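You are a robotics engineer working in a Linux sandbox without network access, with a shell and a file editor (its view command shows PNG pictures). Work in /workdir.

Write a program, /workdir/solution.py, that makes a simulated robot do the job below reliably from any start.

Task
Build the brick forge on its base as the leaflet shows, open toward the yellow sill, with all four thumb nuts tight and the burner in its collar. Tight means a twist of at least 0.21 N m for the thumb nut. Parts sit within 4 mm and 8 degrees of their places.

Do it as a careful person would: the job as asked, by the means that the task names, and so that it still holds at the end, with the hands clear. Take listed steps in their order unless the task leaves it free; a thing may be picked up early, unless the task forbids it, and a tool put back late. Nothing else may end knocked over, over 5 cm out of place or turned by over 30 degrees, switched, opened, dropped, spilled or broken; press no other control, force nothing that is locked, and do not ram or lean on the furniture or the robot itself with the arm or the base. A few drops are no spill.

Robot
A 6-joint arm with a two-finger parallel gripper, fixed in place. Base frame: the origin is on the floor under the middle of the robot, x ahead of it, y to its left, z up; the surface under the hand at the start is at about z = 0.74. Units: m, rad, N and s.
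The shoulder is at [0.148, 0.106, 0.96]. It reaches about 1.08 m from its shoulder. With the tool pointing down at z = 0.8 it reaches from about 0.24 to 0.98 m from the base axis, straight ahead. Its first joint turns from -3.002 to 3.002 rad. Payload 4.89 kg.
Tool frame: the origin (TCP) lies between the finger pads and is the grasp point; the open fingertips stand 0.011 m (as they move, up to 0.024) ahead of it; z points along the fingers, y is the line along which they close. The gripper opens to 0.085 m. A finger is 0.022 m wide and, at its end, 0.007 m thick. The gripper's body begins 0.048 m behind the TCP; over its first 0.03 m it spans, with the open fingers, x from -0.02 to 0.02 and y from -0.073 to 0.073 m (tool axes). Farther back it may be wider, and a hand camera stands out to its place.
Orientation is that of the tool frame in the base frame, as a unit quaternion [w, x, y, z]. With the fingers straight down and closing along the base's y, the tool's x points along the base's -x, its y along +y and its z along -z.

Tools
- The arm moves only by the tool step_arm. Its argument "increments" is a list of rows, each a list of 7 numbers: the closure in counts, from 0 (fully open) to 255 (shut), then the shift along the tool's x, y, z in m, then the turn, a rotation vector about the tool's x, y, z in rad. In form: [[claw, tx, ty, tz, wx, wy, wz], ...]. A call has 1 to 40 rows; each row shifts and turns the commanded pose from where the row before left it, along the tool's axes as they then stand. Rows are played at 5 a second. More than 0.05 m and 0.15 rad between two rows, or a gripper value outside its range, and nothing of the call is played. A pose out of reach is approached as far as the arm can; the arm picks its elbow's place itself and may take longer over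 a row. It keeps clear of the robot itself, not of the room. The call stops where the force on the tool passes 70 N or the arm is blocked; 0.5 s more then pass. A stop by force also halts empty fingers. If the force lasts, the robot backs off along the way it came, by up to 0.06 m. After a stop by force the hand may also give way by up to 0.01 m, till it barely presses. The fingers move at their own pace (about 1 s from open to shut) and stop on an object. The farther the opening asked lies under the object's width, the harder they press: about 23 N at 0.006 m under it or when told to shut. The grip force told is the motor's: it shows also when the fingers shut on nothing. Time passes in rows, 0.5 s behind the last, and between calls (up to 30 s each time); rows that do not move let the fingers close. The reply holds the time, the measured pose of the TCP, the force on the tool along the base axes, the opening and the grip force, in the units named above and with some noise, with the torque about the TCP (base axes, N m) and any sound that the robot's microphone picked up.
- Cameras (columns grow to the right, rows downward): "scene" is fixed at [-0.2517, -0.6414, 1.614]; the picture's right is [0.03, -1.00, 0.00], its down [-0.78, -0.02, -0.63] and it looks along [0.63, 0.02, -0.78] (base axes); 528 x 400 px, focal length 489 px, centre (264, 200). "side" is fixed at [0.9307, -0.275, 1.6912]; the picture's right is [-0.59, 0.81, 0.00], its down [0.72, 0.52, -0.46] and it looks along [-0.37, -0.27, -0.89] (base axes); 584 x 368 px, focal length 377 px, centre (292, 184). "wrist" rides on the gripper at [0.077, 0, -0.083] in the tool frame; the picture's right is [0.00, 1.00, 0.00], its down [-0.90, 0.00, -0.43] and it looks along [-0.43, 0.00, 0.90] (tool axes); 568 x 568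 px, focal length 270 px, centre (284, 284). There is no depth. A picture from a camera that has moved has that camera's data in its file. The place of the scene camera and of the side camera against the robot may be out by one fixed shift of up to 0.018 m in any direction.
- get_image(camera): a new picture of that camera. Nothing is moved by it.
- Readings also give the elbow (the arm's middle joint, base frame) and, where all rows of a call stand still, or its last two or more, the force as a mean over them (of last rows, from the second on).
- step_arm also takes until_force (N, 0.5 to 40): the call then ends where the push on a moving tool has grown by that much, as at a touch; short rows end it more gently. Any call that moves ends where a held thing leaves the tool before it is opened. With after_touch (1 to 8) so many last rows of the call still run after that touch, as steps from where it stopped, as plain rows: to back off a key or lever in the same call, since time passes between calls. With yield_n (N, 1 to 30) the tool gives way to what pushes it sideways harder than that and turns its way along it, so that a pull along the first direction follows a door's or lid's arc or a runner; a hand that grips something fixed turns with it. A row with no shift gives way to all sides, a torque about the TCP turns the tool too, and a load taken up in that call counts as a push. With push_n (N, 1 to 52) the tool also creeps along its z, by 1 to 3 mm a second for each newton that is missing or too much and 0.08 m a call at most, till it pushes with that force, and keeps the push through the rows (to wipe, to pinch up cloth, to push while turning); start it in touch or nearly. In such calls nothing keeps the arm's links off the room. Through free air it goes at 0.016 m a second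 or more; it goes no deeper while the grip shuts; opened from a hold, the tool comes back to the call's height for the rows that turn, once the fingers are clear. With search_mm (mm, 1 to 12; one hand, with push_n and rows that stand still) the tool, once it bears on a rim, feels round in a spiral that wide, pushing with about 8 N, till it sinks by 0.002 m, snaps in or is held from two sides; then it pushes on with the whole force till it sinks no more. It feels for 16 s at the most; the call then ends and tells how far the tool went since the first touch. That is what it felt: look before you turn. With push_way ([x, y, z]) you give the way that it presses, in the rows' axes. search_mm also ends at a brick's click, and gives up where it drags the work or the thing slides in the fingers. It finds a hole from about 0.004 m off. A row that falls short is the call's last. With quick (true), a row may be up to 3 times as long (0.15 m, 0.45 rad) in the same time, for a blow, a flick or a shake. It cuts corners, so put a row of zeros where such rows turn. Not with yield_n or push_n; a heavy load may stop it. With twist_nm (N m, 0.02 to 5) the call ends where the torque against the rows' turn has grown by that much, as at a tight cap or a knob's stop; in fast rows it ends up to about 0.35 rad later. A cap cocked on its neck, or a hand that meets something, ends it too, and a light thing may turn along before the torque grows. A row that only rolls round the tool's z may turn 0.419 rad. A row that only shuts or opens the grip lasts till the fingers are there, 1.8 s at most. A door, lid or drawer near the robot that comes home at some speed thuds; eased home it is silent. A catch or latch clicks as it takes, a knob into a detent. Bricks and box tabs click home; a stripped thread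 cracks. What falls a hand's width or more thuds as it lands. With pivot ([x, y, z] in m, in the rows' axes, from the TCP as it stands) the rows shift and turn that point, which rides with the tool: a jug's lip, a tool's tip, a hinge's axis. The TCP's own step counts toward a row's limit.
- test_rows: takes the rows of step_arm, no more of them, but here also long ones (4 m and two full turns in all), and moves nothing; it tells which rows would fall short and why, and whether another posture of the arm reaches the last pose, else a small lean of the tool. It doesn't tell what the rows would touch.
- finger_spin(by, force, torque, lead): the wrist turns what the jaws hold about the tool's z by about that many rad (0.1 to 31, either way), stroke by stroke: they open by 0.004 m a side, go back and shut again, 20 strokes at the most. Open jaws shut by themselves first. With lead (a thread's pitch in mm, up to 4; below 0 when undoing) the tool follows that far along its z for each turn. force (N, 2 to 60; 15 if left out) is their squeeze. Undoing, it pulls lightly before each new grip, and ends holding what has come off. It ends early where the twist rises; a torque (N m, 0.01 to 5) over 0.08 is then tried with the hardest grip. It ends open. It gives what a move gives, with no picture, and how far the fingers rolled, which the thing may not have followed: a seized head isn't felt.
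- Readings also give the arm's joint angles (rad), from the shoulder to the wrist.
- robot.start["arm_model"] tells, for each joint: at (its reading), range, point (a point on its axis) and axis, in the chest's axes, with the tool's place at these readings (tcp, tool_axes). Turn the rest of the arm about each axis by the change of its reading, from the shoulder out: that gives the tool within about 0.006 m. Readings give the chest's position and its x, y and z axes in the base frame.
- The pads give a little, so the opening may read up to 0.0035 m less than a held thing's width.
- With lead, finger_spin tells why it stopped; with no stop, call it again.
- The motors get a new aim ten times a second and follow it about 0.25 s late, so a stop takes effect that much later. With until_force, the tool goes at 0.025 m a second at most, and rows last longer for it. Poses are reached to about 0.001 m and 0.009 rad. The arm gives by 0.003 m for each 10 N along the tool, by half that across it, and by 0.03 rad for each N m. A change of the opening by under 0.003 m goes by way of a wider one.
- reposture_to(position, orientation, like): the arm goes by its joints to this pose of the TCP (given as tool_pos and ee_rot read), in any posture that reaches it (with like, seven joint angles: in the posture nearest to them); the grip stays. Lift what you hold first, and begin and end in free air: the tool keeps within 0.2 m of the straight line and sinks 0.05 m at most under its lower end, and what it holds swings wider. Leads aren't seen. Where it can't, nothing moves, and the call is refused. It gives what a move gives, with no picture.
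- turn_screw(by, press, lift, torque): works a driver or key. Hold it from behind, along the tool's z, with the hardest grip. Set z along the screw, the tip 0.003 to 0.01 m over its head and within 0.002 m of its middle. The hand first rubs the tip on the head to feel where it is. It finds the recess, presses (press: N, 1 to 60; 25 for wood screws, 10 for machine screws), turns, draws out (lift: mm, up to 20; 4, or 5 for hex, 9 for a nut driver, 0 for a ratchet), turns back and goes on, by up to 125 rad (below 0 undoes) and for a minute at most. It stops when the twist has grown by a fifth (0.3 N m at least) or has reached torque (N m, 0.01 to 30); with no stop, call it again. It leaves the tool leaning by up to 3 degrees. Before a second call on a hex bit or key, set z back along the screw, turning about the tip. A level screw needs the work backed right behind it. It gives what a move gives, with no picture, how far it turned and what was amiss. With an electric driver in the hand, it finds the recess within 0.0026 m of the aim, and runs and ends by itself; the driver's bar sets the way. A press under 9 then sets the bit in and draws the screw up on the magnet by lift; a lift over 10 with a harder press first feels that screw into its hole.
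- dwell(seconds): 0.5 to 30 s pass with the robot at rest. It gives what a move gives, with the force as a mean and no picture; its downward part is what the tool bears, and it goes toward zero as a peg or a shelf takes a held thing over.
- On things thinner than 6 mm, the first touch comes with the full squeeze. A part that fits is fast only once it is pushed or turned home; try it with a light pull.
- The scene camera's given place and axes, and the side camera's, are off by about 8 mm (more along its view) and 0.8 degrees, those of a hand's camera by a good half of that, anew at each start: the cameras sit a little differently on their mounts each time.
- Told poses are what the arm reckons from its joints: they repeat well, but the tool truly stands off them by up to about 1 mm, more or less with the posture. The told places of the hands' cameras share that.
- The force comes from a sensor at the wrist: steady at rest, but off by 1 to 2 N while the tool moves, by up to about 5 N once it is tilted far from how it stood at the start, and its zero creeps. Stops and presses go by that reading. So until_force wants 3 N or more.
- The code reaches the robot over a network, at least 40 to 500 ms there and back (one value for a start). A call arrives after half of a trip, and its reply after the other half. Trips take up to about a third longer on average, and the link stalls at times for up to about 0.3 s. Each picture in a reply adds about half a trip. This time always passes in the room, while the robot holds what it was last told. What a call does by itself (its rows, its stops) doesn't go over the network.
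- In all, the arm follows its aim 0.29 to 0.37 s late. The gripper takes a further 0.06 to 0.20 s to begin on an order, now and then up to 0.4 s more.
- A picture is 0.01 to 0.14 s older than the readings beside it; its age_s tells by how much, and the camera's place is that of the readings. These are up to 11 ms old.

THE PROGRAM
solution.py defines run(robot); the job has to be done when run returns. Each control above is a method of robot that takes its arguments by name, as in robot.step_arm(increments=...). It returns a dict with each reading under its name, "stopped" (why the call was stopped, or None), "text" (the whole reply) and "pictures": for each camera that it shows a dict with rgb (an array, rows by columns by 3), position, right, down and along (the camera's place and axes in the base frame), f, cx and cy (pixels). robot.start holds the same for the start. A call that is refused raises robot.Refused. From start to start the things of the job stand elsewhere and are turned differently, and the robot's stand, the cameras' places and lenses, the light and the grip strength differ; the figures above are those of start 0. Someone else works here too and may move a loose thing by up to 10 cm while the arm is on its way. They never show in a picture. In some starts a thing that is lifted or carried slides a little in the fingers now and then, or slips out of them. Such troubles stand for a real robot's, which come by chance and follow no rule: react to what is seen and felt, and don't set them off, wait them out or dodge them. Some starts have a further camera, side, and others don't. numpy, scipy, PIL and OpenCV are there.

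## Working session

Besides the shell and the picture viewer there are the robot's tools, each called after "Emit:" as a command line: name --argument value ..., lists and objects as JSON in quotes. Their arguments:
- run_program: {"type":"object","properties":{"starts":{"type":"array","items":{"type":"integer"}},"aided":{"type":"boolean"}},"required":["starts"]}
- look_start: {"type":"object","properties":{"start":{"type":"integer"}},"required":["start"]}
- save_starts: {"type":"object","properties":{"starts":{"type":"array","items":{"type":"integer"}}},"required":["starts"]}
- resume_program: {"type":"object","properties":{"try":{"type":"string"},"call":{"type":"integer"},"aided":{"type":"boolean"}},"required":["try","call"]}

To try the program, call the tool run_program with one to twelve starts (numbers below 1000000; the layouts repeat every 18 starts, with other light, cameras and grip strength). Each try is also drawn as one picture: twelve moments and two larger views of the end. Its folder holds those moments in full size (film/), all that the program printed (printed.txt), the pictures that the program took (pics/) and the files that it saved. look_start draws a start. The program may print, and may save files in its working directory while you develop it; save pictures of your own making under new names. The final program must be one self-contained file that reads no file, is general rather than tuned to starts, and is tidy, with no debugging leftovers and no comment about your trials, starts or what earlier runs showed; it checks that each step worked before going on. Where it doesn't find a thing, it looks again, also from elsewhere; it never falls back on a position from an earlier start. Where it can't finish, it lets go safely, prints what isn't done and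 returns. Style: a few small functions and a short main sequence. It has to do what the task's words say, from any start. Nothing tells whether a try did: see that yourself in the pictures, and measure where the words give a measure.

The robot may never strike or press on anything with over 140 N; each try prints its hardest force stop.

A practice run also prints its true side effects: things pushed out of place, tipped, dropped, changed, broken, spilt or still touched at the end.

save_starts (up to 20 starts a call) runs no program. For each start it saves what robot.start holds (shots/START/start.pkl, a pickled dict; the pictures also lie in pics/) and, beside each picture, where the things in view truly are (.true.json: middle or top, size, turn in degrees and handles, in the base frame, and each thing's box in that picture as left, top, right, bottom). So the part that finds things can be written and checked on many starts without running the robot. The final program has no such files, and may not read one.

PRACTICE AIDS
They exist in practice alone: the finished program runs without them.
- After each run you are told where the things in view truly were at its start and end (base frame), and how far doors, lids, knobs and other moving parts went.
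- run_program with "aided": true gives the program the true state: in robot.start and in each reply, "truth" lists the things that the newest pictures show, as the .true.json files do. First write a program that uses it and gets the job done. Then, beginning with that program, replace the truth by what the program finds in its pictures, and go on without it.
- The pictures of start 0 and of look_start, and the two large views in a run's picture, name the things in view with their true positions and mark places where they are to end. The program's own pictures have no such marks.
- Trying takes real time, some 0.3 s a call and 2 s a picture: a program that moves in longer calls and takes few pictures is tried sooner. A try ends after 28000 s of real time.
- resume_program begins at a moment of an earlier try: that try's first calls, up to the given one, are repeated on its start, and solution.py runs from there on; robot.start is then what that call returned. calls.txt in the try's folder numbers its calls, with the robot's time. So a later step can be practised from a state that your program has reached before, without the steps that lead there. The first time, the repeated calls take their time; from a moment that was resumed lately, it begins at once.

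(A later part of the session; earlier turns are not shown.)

Emit:
run_program --starts '[43,45,49,51,52,40,46,37,30,32,41,47]' --aided true

```text
start 43: the program ran to its end; ended at 4223 s after 1761 calls; force stops 0; side effects: none; picture: runs/024_start43/film.png
truly, at the start (base frame, m): forge base middle [0.547, -0.618, 0.816], turned -130.0 degrees; long brick middle [0.804, -0.431, 0.765], turned -45.0 degrees; short brick middle [0.219, -0.665, 0.761], turned 121.0 degrees; short brick middle [0.281, -0.548, 0.756], turned -134.0 degrees; medium brick middle [0.729, -0.548, 0.765], turned -45.0 degrees; medium brick middle [0.777, -0.5, 0.765], turned -44.0 degrees; plain brick middle [0.148, -0.767, 0.762], turned -6.0 degrees; long brick middle [0.928, -0.433, 0.765], turned 134.0 degrees; short brick middle [0.506, -0.295, 0.756], turned -112.0 degrees; short brick middle [0.631, -0.392, 0.765], turned 71.0 degrees; forge roof middle [0.399, -0.88, 0.785], turned -135.0 degrees; gas burner middle [0.228, -0.875, 0.81], turned 55.0 degrees; thumb nut middle [0.617, -0.277, 0.748], turned 137.0 degrees; thumb nut middle [0.603, -0.115, 0.748], turned -137.0 degrees; thumb nut middle [0.853, -0.276, 0.748], turned -132.0 degrees; thumb nut middle [0.399, -0.504, 0.748], turned -169.0 degrees
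truly, at the end (base frame, m): forge base middle [0.547, -0.618, 0.816], turned -130.0 degrees; long brick middle [0.804, -0.431, 0.765], turned -45.0 degrees; short brick middle [0.219, -0.665, 0.761], turned 121.0 degrees; short brick middle [0.593, -0.55, 0.78], turned -40.0 degrees; medium brick middle [0.608, -0.562, 0.812], turned -40.0 degrees; medium brick middle [0.614, -0.637, 0.78], turned -130.0 degrees; plain brick middle [0.148, -0.767, 0.762], turned -6.0 degrees; long brick middle [0.928, -0.433, 0.765], turned 134.0 degrees; short brick middle [0.506, -0.295, 0.756], turned -112.0 degrees; short brick middle [0.487, -0.676, 0.78], turned -40.0 degrees; forge roof middle [0.399, -0.88, 0.785], turned -135.0 degrees; gas burner middle [0.228, -0.875, 0.81], turned 55.0 degrees; thumb nut middle [0.617, -0.277, 0.748], turned 137.0 degrees; thumb nut middle [0.603, -0.115, 0.748], turned -137.0 degrees; thumb nut middle [0.853, -0.276, 0.748], turned -132.0 degrees; thumb nut middle [0.399, -0.504, 0.748], turned -169.0 degrees
Stopped: the medium could not be built in
Not done: medium not built in, plain not built in, long not built in, short not built in, short not built in, roof not built in, nut not built in, nut not built in, nut not built in, nut not built in, burner not built in, nut not tight, nut not tight, nut not tight, nut not tight
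real 5009 cpu 1053 began 00:28

start 45: the program ran to its end; ended at 1564 s after 537 calls; force stops 0; side effects: none; picture: runs/024_start45/film.png
truly, at the start (base frame, m): forge base middle [0.473, -0.611, 0.816], turned -135.0 degrees; long brick middle [0.774, -0.431, 0.765], turned 137.0 degrees; short brick middle [0.328, -0.505, 0.756], turned 174.0 degrees; short brick middle [-0.011, -0.805, 0.756], turned 63.0 degrees; medium brick middle [0.658, -0.548, 0.765], turned -45.0 degrees; medium brick middle [0.706, -0.5, 0.765], turned -44.0 degrees; plain brick middle [0.216, -0.744, 0.765], turned -139.0 degrees; long brick middle [0.841, -0.398, 0.765], turned -36.0 degrees; short brick middle [0.577, -0.417, 0.765], turned 20.0 degrees; short brick middle [0.489, -0.196, 0.756], turned -132.0 degrees; forge roof middle [0.336, -0.855, 0.785], turned -134.0 degrees; gas burner middle [0.121, -0.912, 0.801], turned -121.0 degrees; thumb nut middle [0.365, -0.395, 0.748], turned -135.0 degrees; thumb nut middle [0.738, -0.228, 0.748], turned -169.0 degrees; thumb nut middle [0.523, -0.373, 0.757], turned -34.0 degrees; thumb nut middle [0.439, -0.433, 0.748], turned 147.0 degrees
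truly, at the end (base frame, m): forge base middle [0.473, -0.611, 0.816], turned -135.0 degrees; long brick middle [0.517, -0.655, 0.78], turned -135.0 degrees; short brick middle [0.525, -0.548, 0.844], turned -45.0 degrees; short brick middle [0.409, -0.664, 0.844], turned -45.0 degrees; medium brick middle [0.422, -0.676, 0.812], turned -46.0 degrees; medium brick middle [0.539, -0.56, 0.812], turned -45.0 degrees; plain brick middle [0.517, -0.655, 0.812], turned -135.0 degrees; long brick middle [0.516, -0.656, 0.844], turned -135.0 degrees; short brick middle [0.525, -0.547, 0.78], turned -45.0 degrees; short brick middle [0.408, -0.663, 0.78], turned -45.0 degrees; forge roof middle [0.479, -0.618, 0.886], turned -136.0 degrees; gas burner middle [0.479, -0.618, 0.927], turned -96.0 degrees; thumb nut middle [0.385, -0.639, 0.89], turned -167.0 degrees; thumb nut middle [0.501, -0.523, 0.89], turned 71.0 degrees; thumb nut middle [0.575, -0.597, 0.89], turned -68.0 degrees; thumb nut middle [0.459, -0.713, 0.89], turned 110.0 degrees
The forge is built.
real 2838 cpu 99 began 00:29

start 49: the program ran to its end; ended at 1776 s after 569 calls; force stops 0; side effects: none; picture: runs/024_start49/film.png
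truly, at the start (base frame, m): forge base middle [0.444, -0.643, 0.816], turned 122.0 degrees; long brick middle [0.698, -0.466, 0.765], turned -45.0 degrees; short brick middle [0.168, -0.734, 0.765], turned 157.0 degrees; short brick middle [0.015, -0.902, 0.756], turned 136.0 degrees; medium brick middle [0.623, -0.583, 0.765], turned -45.0 degrees; medium brick middle [0.671, -0.535, 0.765], turned -44.0 degrees; plain brick middle [0.081, -0.782, 0.764], turned 117.0 degrees; long brick middle [0.764, -0.45, 0.765], turned 131.0 degrees; short brick middle [0.436, -0.393, 0.761], turned 152.0 degrees; short brick middle [0.553, -0.417, 0.765], turned -46.0 degrees; forge roof middle [0.293, -0.915, 0.785], turned -135.0 degrees; gas burner middle [0.22, -0.605, 0.801], turned -96.0 degrees; thumb nut middle [0.565, -0.182, 0.748], turned -84.0 degrees; thumb nut middle [0.534, -0.299, 0.748], turned -73.0 degrees; thumb nut middle [0.595, -0.274, 0.752], turned 68.0 degrees; thumb nut middle [0.812, -0.362, 0.748], turned 135.0 degrees
truly, at the end (base frame, m): forge base middle [0.444, -0.643, 0.816], turned 122.0 degrees; long brick middle [0.391, -0.676, 0.78], turned -58.0 degrees; short brick middle [0.408, -0.57, 0.78], turned -149.0 degrees; short brick middle [0.409, -0.569, 0.844], turned -148.0 degrees; medium brick middle [0.393, -0.578, 0.812], turned -148.0 degrees; medium brick middle [0.479, -0.719, 0.812], turned -148.0 degrees; plain brick middle [0.392, -0.677, 0.812], turned 122.0 degrees; long brick middle [0.392, -0.676, 0.844], turned 121.0 degrees; short brick middle [0.495, -0.709, 0.844], turned -148.0 degrees; short brick middle [0.494, -0.708, 0.78], turned -148.0 degrees; forge roof middle [0.437, -0.649, 0.886], turned -59.0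 degrees; gas burner middle [0.436, -0.649, 0.927], turned -67.0 degrees; thumb nut middle [0.437, -0.551, 0.89], turned 143.0 degrees; thumb nut middle [0.434, -0.746, 0.89], turned -117.0 degrees; thumb nut middle [0.523, -0.691, 0.89], turned 25.0 degrees; thumb nut middle [0.348, -0.606, 0.89], turned -1.0 degrees
The forge is built.
real 3134 cpu 102 began 00:28

start 51: the program ran to its end; ended at 1625 s after 596 calls; force stops 0; side effects: none; picture: runs/024_start51/film.png
truly, at the start (base frame, m): forge base middle [0.377, -0.596, 0.816], turned -135.0 degrees; long brick middle [0.662, -0.431, 0.765], turned -45.0 degrees; short brick middle [-0.071, -0.852, 0.756], turned -173.0 degrees; short brick middle [0.001, -0.768, 0.762], turned 137.0 degrees; medium brick middle [0.573, -0.635, 0.762], turned 44.0 degrees; medium brick middle [0.636, -0.5, 0.765], turned -44.0 degrees; plain brick middle [0.147, -0.757, 0.765], turned 0.0 degrees; long brick middle [0.711, -0.383, 0.765], turned -45.0 degrees; short brick middle [0.489, -0.46, 0.765], turned -89.0 degrees; short brick middle [0.227, -0.449, 0.756], turned 138.0 degrees; forge roof middle [0.257, -0.88, 0.785], turned -135.0 degrees; gas burner middle [0.114, -0.876, 0.81], turned 139.0 degrees; thumb nut middle [0.673, -0.252, 0.748], turned -6.0 degrees; thumb nut middle [0.64, -0.161, 0.748], turned -22.0 degrees; thumb nut middle [0.413, -0.154, 0.748], turned 89.0 degrees; thumb nut middle [0.537, -0.386, 0.757], turned 174.0 degrees
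truly, at the end (base frame, m): forge base middle [0.377, -0.596, 0.816], turned -135.0 degrees; long brick middle [0.421, -0.64, 0.844], turned -135.0 degrees; short brick middle [0.313, -0.648, 0.844], turned -45.0 degrees; short brick middle [0.43, -0.532, 0.844], turned -45.0 degrees; medium brick middle [0.326, -0.661, 0.812], turned 135.0 degrees; medium brick middle [0.442, -0.544, 0.812], turned -45.0 degrees; plain brick middle [0.421, -0.64, 0.812], turned 45.0 degrees; long brick middle [0.422, -0.64, 0.78], turned -135.0 degrees; short brick middle [0.429, -0.531, 0.78], turned -45.0 degrees; short brick middle [0.313, -0.647, 0.78], turned -45.0 degrees; forge roof middle [0.384, -0.604, 0.886], turned -135.0 degrees; gas burner middle [0.384, -0.604, 0.927], turned 158.0 degrees; thumb nut middle [0.363, -0.698, 0.89], turned -129.0 degrees; thumb nut middle [0.479, -0.582, 0.89], turned -101.0 degrees; thumb nut middle [0.405, -0.508, 0.89], turned 12.0 degrees; thumb nut middle [0.289, -0.624, 0.89], turned 105.0 degrees
The forge is built.
real 2961 cpu 107 began 00:28

start 52: the program ran to its end; ended at 1672 s after 557 calls; force stops 0; side effects: none; picture: runs/024_start52/film.png
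truly, at the start (base frame, m): forge base middle [0.451, -0.542, 0.816], turned -134.0 degrees; long brick middle [0.851, -0.361, 0.765], turned 134.0 degrees; short brick middle [0.201, -0.744, 0.765], turned 172.0 degrees; short brick middle [0.246, -0.615, 0.765], turned 179.0 degrees; medium brick middle [0.636, -0.479, 0.765], turned 151.0 degrees; medium brick middle [0.68, -0.373, 0.765], turned 132.0 degrees; plain brick middle [0.097, -0.675, 0.762], turned -166.0 degrees; long brick middle [0.875, -0.308, 0.756], turned 136.0 degrees; short brick middle [0.793, -0.444, 0.765], turned -142.0 degrees; short brick middle [0.472, -0.08, 0.756], turned -41.0 degrees; forge roof middle [0.328, -0.809, 0.785], turned -135.0 degrees; gas burner middle [0.276, -0.482, 0.801], turned -142.0 degrees; thumb nut middle [0.737, -0.284, 0.757], turned -58.0 degrees; thumb nut middle [0.735, -0.144, 0.748], turned 84.0 degrees; thumb nut middle [0.654, -0.248, 0.757], turned 34.0 degrees; thumb nut middle [0.369, -0.346, 0.748], turned -65.0 degrees
truly, at the end (base frame, m): forge base middle [0.451, -0.541, 0.816], turned -134.0 degrees; long brick middle [0.495, -0.585, 0.78], turned 46.0 degrees; short brick middle [0.501, -0.475, 0.844], turned -43.0 degrees; short brick middle [0.501, -0.477, 0.78], turned -44.0 degrees; medium brick middle [0.4, -0.608, 0.812], turned 136.0 degrees; medium brick middle [0.515, -0.489, 0.812], turned 137.0 degrees; plain brick middle [0.496, -0.585, 0.812], turned -134.0 degrees; long brick middle [0.495, -0.585, 0.844], turned 46.0 degrees; short brick middle [0.389, -0.595, 0.78], turned -44.0 degrees; short brick middle [0.388, -0.595, 0.844], turned -44.0 degrees; forge roof middle [0.458, -0.548, 0.886], turned -135.0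 degrees; gas burner middle [0.458, -0.549, 0.927], turned -121.0 degrees; thumb nut middle [0.364, -0.571, 0.89], turned -126.0 degrees; thumb nut middle [0.552, -0.525, 0.89], turned 11.0 degrees; thumb nut middle [0.439, -0.643, 0.89], turned -41.0 degrees; thumb nut middle [0.477, -0.453, 0.89], turned -92.0 degrees
The forge is built.
real 3240 cpu 118 began 00:28

start 40: the program ran to its end; ended at 2544 s after 863 calls; force stops 0; side effects: none; picture: runs/024_start40/film.png
truly, at the start (base frame, m): forge base middle [0.42, -0.555, 0.816], turned -132.0 degrees; long brick middle [0.698, -0.395, 0.765], turned -45.0 degrees; short brick middle [0.161, -0.499, 0.756], turned -114.0 degrees; short brick middle [0.194, -0.719, 0.765], turned -12.0 degrees; medium brick middle [0.623, -0.513, 0.765], turned -45.0 degrees; medium brick middle [0.671, -0.465, 0.765], turned -44.0 degrees; plain brick middle [0.007, -0.794, 0.762], turned -153.0 degrees; long brick middle [0.746, -0.347, 0.765], turned -45.0 degrees; short brick middle [0.505, -0.395, 0.765], turned -44.0 degrees; short brick middle [0.553, -0.347, 0.765], turned -46.0 degrees; forge roof middle [0.293, -0.844, 0.785], turned -135.0 degrees; gas burner middle [0.01, -0.649, 0.801], turned -13.0 degrees; thumb nut middle [0.481, -0.114, 0.748], turned -33.0 degrees; thumb nut middle [0.661, -0.22, 0.757], turned 20.0 degrees; thumb nut middle [0.312, -0.306, 0.748], turned 92.0 degrees; thumb nut middle [0.519, -0.231, 0.748], turned -33.0 degrees
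truly, at the end (base frame, m): forge base middle [0.42, -0.555, 0.816], turned -132.0 degrees; long brick middle [0.466, -0.597, 0.844], turned -132.0 degrees; short brick middle [0.469, -0.488, 0.78], turned -42.0 degrees; short brick middle [0.359, -0.61, 0.78], turned -42.0 degrees; medium brick middle [0.373, -0.623, 0.812], turned -42.0 degrees; medium brick middle [0.483, -0.5, 0.812], turned -41.0 degrees; plain brick middle [0.467, -0.597, 0.812], turned 48.0 degrees; long brick middle [0.467, -0.597, 0.78], turned -132.0 degrees; short brick middle [0.468, -0.487, 0.844], turned -42.0 degrees; short brick middle [0.36, -0.61, 0.844], turned -42.0 degrees; forge roof middle [0.428, -0.562, 0.886], turned -132.0 degrees; gas burner middle [0.428, -0.561, 0.927], turned 70.0 degrees; thumb nut middle [0.334, -0.587, 0.89], turned -101.0 degrees; thumb nut middle [0.521, -0.535, 0.89], turned -50.0 degrees; thumb nut middle [0.444, -0.465, 0.89], turned 56.0 degrees; thumb nut middle [0.412, -0.657, 0.89], turned -111.0 degrees
The forge is built.
real 4261 cpu 193 began 00:28

start 46: the program ran to its end; ended at 2080 s after 663 calls; force stops 0; side effects: none; picture: runs/024_start46/film.png
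truly, at the start (base frame, m): forge base middle [0.503, -0.579, 0.816], turned -130.0 degrees; long brick middle [0.769, -0.395, 0.765], turned -45.0 degrees; short brick middle [0.123, -0.747, 0.764], turned -85.0 degrees; short brick middle [0.263, -0.72, 0.765], turned 20.0 degrees; medium brick middle [0.694, -0.513, 0.765], turned -45.0 degrees; medium brick middle [0.742, -0.465, 0.765], turned -44.0 degrees; plain brick middle [0.237, -0.548, 0.756], turned -169.0 degrees; long brick middle [0.902, -0.395, 0.765], turned 125.0 degrees; short brick middle [0.599, -0.36, 0.765], turned 42.0 degrees; short brick middle [0.505, -0.23, 0.756], turned -74.0 degrees; forge roof middle [0.363, -0.844, 0.785], turned -135.0 degrees; gas burner middle [0.174, -0.895, 0.801], turned 96.0 degrees; thumb nut middle [0.662, -0.12, 0.748], turned 32.0 degrees; thumb nut middle [0.62, -0.18, 0.748], turned 151.0 degrees; thumb nut middle [0.453, -0.348, 0.748], turned 149.0 degrees; thumb nut middle [0.784, -0.195, 0.748], turned -166.0 degrees
truly, at the end (base frame, m): forge base middle [0.503, -0.579, 0.816], turned -130.0 degrees; long brick middle [0.55, -0.619, 0.78], turned -129.0 degrees; short brick middle [0.549, -0.511, 0.844], turned -40.0 degrees; short brick middle [0.443, -0.637, 0.844], turned -40.0 degrees; medium brick middle [0.457, -0.649, 0.812], turned -40.0 degrees; medium brick middle [0.563, -0.522, 0.812], turned -40.0 degrees; plain brick middle [0.55, -0.619, 0.812], turned -130.0 degrees; long brick middle [0.551, -0.619, 0.844], turned 50.0 degrees; short brick middle [0.443, -0.636, 0.78], turned -40.0 degrees; short brick middle [0.549, -0.51, 0.78], turned -40.0 degrees; forge roof middle [0.511, -0.585, 0.886], turned -130.0 degrees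; gas burner middle [0.342, -1.007, 0.755], turned -96.0 degrees; thumb nut middle [0.523, -0.489, 0.89], turned -34.0 degrees; thumb nut middle [0.498, -0.682, 0.89], turned 64.0 degrees; thumb nut middle [0.603, -0.556, 0.89], turned 122.0 degrees; thumb nut middle [0.418, -0.615, 0.89], turned 80.0 degrees
Stopped: the burner could not be built in
Not done: burner not built in
real 3548 cpu 205 began 00:28

start 37: the program ran to its end; ended at 1813 s after 600 calls; force stops 0; side effects: none; picture: runs/024_start37/film.png
truly, at the start (base frame, m): forge base middle [0.447, -0.667, 0.816], turned -135.0 degrees; long brick middle [0.733, -0.501, 0.765], turned -45.0 degrees; short brick middle [0.53, -0.781, 0.756], turned 35.0 degrees; short brick middle [0.04, -0.953, 0.756], turned -129.0 degrees; medium brick middle [0.658, -0.619, 0.765], turned -45.0 degrees; medium brick middle [0.706, -0.571, 0.765], turned -44.0 degrees; plain brick middle [0.257, -0.798, 0.765], turned 21.0 degrees; long brick middle [0.772, -0.412, 0.765], turned -45.0 degrees; short brick middle [0.499, -0.374, 0.756], turned 56.0 degrees; short brick middle [0.585, -0.415, 0.765], turned -128.0 degrees; forge roof middle [0.328, -0.95, 0.785], turned -135.0 degrees; gas burner middle [0.103, -1.017, 0.801], turned 170.0 degrees; thumb nut middle [0.578, -0.306, 0.748], turned -149.0 degrees; thumb nut middle [0.487, -0.505, 0.753], turned -15.0 degrees; thumb nut middle [0.691, -0.223, 0.748], turned 130.0 degrees; thumb nut middle [0.532, -0.206, 0.748], turned -135.0 degrees
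truly, at the end (base frame, m): forge base middle [0.447, -0.667, 0.816], turned -135.0 degrees; long brick middle [0.492, -0.711, 0.78], turned -135.0 degrees; short brick middle [0.5, -0.603, 0.78], turned -45.0 degrees; short brick middle [0.383, -0.718, 0.844], turned -45.0 degrees; medium brick middle [0.513, -0.615, 0.812], turned -45.0 degrees; medium brick middle [0.396, -0.732, 0.812], turned -45.0 degrees; plain brick middle [0.492, -0.71, 0.812], turned 45.0 degrees; long brick middle [0.491, -0.711, 0.844], turned -135.0 degrees; short brick middle [0.499, -0.603, 0.844], turned -45.0 degrees; short brick middle [0.384, -0.719, 0.78], turned -45.0 degrees; forge roof middle [0.455, -0.674, 0.886], turned -135.0 degrees; gas burner middle [0.455, -0.673, 0.927], turned -160.0 degrees; thumb nut middle [0.549, -0.653, 0.89], turned 163.0 degrees; thumb nut middle [0.36, -0.695, 0.89], turned -33.0 degrees; thumb nut middle [0.476, -0.579, 0.89], turned 61.0 degrees; thumb nut middle [0.433, -0.769, 0.89], turned 103.0 degrees
The forge is built.
real 3138 cpu 115 began 00:28

start 30: the program ran to its end; ended at 1675 s after 568 calls; force stops 0; side effects: none; picture: runs/024_start30/film.png
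truly, at the start (base frame, m): forge base middle [0.478, -0.643, 0.816], turned -133.0 degrees; long brick middle [0.769, -0.466, 0.765], turned -45.0 degrees; short brick middle [0.106, -0.947, 0.756], turned -56.0 degrees; short brick middle [0.247, -0.606, 0.756], turned 33.0 degrees; medium brick middle [0.694, -0.583, 0.765], turned -45.0 degrees; medium brick middle [0.635, -0.269, 0.762], turned 80.0 degrees; plain brick middle [0.224, -0.764, 0.765], turned -177.0 degrees; long brick middle [0.853, -0.456, 0.765], turned -48.0 degrees; short brick middle [0.576, -0.465, 0.765], turned -44.0 degrees; short brick middle [0.647, -0.442, 0.765], turned -52.0 degrees; forge roof middle [0.363, -0.915, 0.785], turned -135.0 degrees; gas burner middle [0.236, -0.901, 0.81], turned 53.0 degrees; thumb nut middle [0.508, -0.401, 0.748], turned 90.0 degrees; thumb nut middle [0.449, -0.481, 0.748], turned 113.0 degrees; thumb nut middle [0.758, -0.302, 0.753], turned -36.0 degrees; thumb nut middle [0.476, -0.268, 0.748], turned -133.0 degrees
truly, at the end (base frame, m): forge base middle [0.478, -0.642, 0.816], turned -133.0 degrees; long brick middle [0.522, -0.684, 0.78], turned -133.0 degrees; short brick middle [0.415, -0.696, 0.844], turned -42.0 degrees; short brick middle [0.527, -0.575, 0.844], turned -43.0 degrees; medium brick middle [0.429, -0.71, 0.812], turned -43.0 degrees; medium brick middle [0.541, -0.588, 0.812], turned -43.0 degrees; plain brick middle [0.523, -0.685, 0.812], turned -133.0 degrees; long brick middle [0.523, -0.684, 0.844], turned -133.0 degrees; short brick middle [0.528, -0.577, 0.78], turned -43.0 degrees; short brick middle [0.416, -0.696, 0.78], turned -43.0 degrees; forge roof middle [0.485, -0.647, 0.886], turned -133.0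 degrees; gas burner middle [0.485, -0.647, 0.927], turned 62.0 degrees; thumb nut middle [0.391, -0.673, 0.89], turned 15.0 degrees; thumb nut middle [0.467, -0.744, 0.89], turned 81.0 degrees; thumb nut middle [0.503, -0.553, 0.89], turned -118.0 degrees; thumb nut middle [0.579, -0.624, 0.89], turned -162.0 degrees
The forge is built.
real 3300 cpu 135 began 00:29

start 32: the program ran to its end; ended at 1668 s after 579 calls; force stops 0; side effects: none; picture: runs/024_start32/film.png
truly, at the start (base frame, m): forge base middle [0.485, -0.557, 0.816], turned -139.0 degrees; long brick middle [0.733, -0.36, 0.765], turned -45.0 degrees; short brick middle [0.188, -0.498, 0.756], turned 107.0 degrees; short brick middle [0.263, -0.395, 0.756], turned 1.0 degrees; medium brick middle [0.658, -0.477, 0.765], turned -45.0 degrees; medium brick middle [0.741, -0.463, 0.765], turned 126.0 degrees; plain brick middle [0.234, -0.692, 0.765], turned 49.0 degrees; long brick middle [0.725, -0.21, 0.765], turned -39.0 degrees; short brick middle [0.54, -0.359, 0.765], turned -44.0 degrees; short brick middle [0.385, -0.297, 0.756], turned -103.0 degrees; forge roof middle [0.328, -0.809, 0.785], turned -135.0 degrees; gas burner middle [0.081, -0.842, 0.755], turned 125.0 degrees; thumb nut middle [0.581, -0.042, 0.748], turned 174.0 degrees; thumb nut middle [0.583, -0.159, 0.748], turned 17.0 degrees; thumb nut middle [0.433, -0.201, 0.748], turned 104.0 degrees; thumb nut middle [0.616, -0.209, 0.757], turned -46.0 degrees
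truly, at the end (base frame, m): forge base middle [0.484, -0.556, 0.816], turned -139.0 degrees; long brick middle [0.525, -0.603, 0.844], turned -139.0 degrees; short brick middle [0.541, -0.497, 0.844], turned -49.0 degrees; short brick middle [0.416, -0.603, 0.844], turned -49.0 degrees; medium brick middle [0.554, -0.51, 0.812], turned -49.0 degrees; medium brick middle [0.429, -0.618, 0.812], turned 130.0 degrees; plain brick middle [0.525, -0.602, 0.812], turned 40.0 degrees; long brick middle [0.525, -0.604, 0.78], turned 40.0 degrees; short brick middle [0.542, -0.497, 0.78], turned -50.0 degrees; short brick middle [0.417, -0.603, 0.78], turned -50.0 degrees; forge roof middle [0.49, -0.564, 0.886], turned -140.0 degrees; gas burner middle [0.49, -0.564, 0.927], turned -149.0 degrees; thumb nut middle [0.463, -0.657, 0.89], turned 100.0 degrees; thumb nut middle [0.395, -0.578, 0.89], turned -60.0 degrees; thumb nut middle [0.519, -0.471, 0.89], turned 70.0 degrees; thumb nut middle [0.587, -0.55, 0.89], turned -90.0 degrees
The forge is built.
real 3038 cpu 117 began 00:29

start 41: the program ran to its end; ended at 1632 s after 581 calls; force stops 0; side effects: none; picture: runs/024_start41/film.png
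truly, at the start (base frame, m): forge base middle [0.472, -0.484, 0.816], turned -136.0 degrees; long brick middle [0.769, -0.325, 0.765], turned -45.0 degrees; short brick middle [0.316, -0.364, 0.756], turned 50.0 degrees; short brick middle [0.156, -0.549, 0.756], turned -112.0 degrees; medium brick middle [0.686, -0.489, 0.764], turned -133.0 degrees; medium brick middle [0.742, -0.394, 0.765], turned -44.0 degrees; plain brick middle [0.083, -0.786, 0.756], turned -41.0 degrees; long brick middle [0.576, -0.203, 0.763], turned 144.0 degrees; short brick middle [0.576, -0.324, 0.765], turned -44.0 degrees; short brick middle [0.441, -0.246, 0.756], turned -142.0 degrees; forge roof middle [0.363, -0.774, 0.785], turned -135.0 degrees; gas burner middle [0.261, -0.729, 0.81], turned 150.0 degrees; thumb nut middle [0.658, -0.41, 0.757], turned 87.0 degrees; thumb nut middle [0.924, -0.244, 0.748], turned 135.0 degrees; thumb nut middle [0.496, -0.269, 0.748], turned -42.0 degrees; thumb nut middle [0.843, -0.197, 0.748], turned -58.0 degrees
truly, at the end (base frame, m): forge base middle [0.472, -0.484, 0.816], turned -136.0 degrees; long brick middle [0.515, -0.528, 0.844], turned -136.0 degrees; short brick middle [0.407, -0.534, 0.844], turned -46.0 degrees; short brick middle [0.407, -0.534, 0.78], turned -45.0 degrees; medium brick middle [0.537, -0.432, 0.812], turned -45.0 degrees; medium brick middle [0.421, -0.548, 0.812], turned -46.0 degrees; plain brick middle [0.516, -0.528, 0.812], turned -135.0 degrees; long brick middle [0.516, -0.528, 0.78], turned 45.0 degrees; short brick middle [0.524, -0.42, 0.78], turned -45.0 degrees; short brick middle [0.525, -0.421, 0.844], turned -45.0 degrees; forge roof middle [0.479, -0.49, 0.886], turned -136.0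 degrees; gas burner middle [0.48, -0.49, 0.927], turned 177.0 degrees; thumb nut middle [0.501, -0.396, 0.89], turned 64.0 degrees; thumb nut middle [0.384, -0.511, 0.89], turned 62.0 degrees; thumb nut middle [0.574, -0.47, 0.89], turned -72.0 degrees; thumb nut middle [0.457, -0.585, 0.89], turned -130.0 degrees
The forge is built.
real 3204 cpu 101 began 00:28

start 47: the program ran to its end; ended at 1806 s after 569 calls; force stops 0; side effects: none; picture: runs/024_start47/film.png
truly, at the start (base frame, m): forge base middle [0.677, -0.114, 0.816], turned -91.0 degrees; long brick middle [0.723, 0.214, 0.765], turned 0.0 degrees; short brick middle [0.616, -0.353, 0.765], turned 7.0 degrees; short brick middle [0.488, -0.158, 0.756], turned 106.0 degrees; medium brick middle [0.753, 0.078, 0.765], turned 0.0 degrees; medium brick middle [0.753, 0.146, 0.765], turned 1.0 degrees; plain brick middle [0.68, -0.602, 0.756], turned -147.0 degrees; long brick middle [0.723, 0.282, 0.765], turned 0.0 degrees; short brick middle [0.493, -0.021, 0.756], turned 93.0 degrees; short brick middle [0.492, 0.164, 0.762], turned 20.0 degrees; forge roof middle [0.754, -0.39, 0.785], turned -90.0 degrees; gas burner middle [0.65, -0.283, 0.81], turned -8.0 degrees; thumb nut middle [0.611, 0.117, 0.757], turned 57.0 degrees; thumb nut middle [0.396, 0.237, 0.748], turned 47.0 degrees; thumb nut middle [0.609, 0.357, 0.748], turned -19.0 degrees; thumb nut middle [0.744, 0.365, 0.748], turned 109.0 degrees
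truly, at the end (base frame, m): forge base middle [0.677, -0.114, 0.816], turned -91.0 degrees; long brick middle [0.739, -0.115, 0.844], turned -91.0 degrees; short brick middle [0.667, -0.196, 0.844], turned -1.0 degrees; short brick middle [0.67, -0.032, 0.844], turned -1.0 degrees; medium brick middle [0.688, -0.032, 0.812], turned -1.0 degrees; medium brick middle [0.686, -0.197, 0.812], turned -1.0 degrees; plain brick middle [0.74, -0.115, 0.812], turned 89.0 degrees; long brick middle [0.74, -0.116, 0.78], turned -91.0 degrees; short brick middle [0.666, -0.196, 0.78], turned 0.0 degrees; short brick middle [0.67, -0.032, 0.78], turned -1.0 degrees; forge roof middle [0.687, -0.115, 0.886], turned -91.0 degrees; gas burner middle [0.687, -0.115, 0.927], turned -4.0 degrees; thumb nut middle [0.741, -0.033, 0.89], turned 30.0 degrees; thumb nut middle [0.637, -0.032, 0.89], turned -27.0 degrees; thumb nut middle [0.634, -0.195, 0.89], turned -140.0 degrees; thumb nut middle [0.738, -0.197, 0.89], turned 29.0 degrees
The forge is built.
real 3120 cpu 119 began 00:29
```

```bash
cd /workdir && ls && ls runs | tail -20 && cat tools/brief.sh && wc -l src/*.py
```

```text
pics
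runs
shots
solution.py
src
start0
tools
v
022_start29
022_start30
022_start32
022_start35
022_start36
022_start37
022_start38
023_start28
024_start30
024_start32
024_start37
024_start40
024_start41
024_start43
024_start45
024_start46
024_start47
024_start49
024_start51
024_start52
#!/bin/bash
# brief.sh run [width]: the log without routine lines
cut -c1-${2:-170} /workdir/runs/$1/log.txt | grep -v -e '^   load' -e '^   base' -e '^   touch' -e '^  found$' -e 'built_in None' -e '^  picked' -e 'slide_in True' -e '^  built_in \[' -e '^[a-z]*: ' -e 'start_nut True'
  209 src/a_model.py
  158 src/b_vision.py
  143 src/c_arm.py
  112 src/d_find.py
  140 src/e_plan.py
  200 src/f_bench.py
  282 src/g_job.py
 1244 total
```

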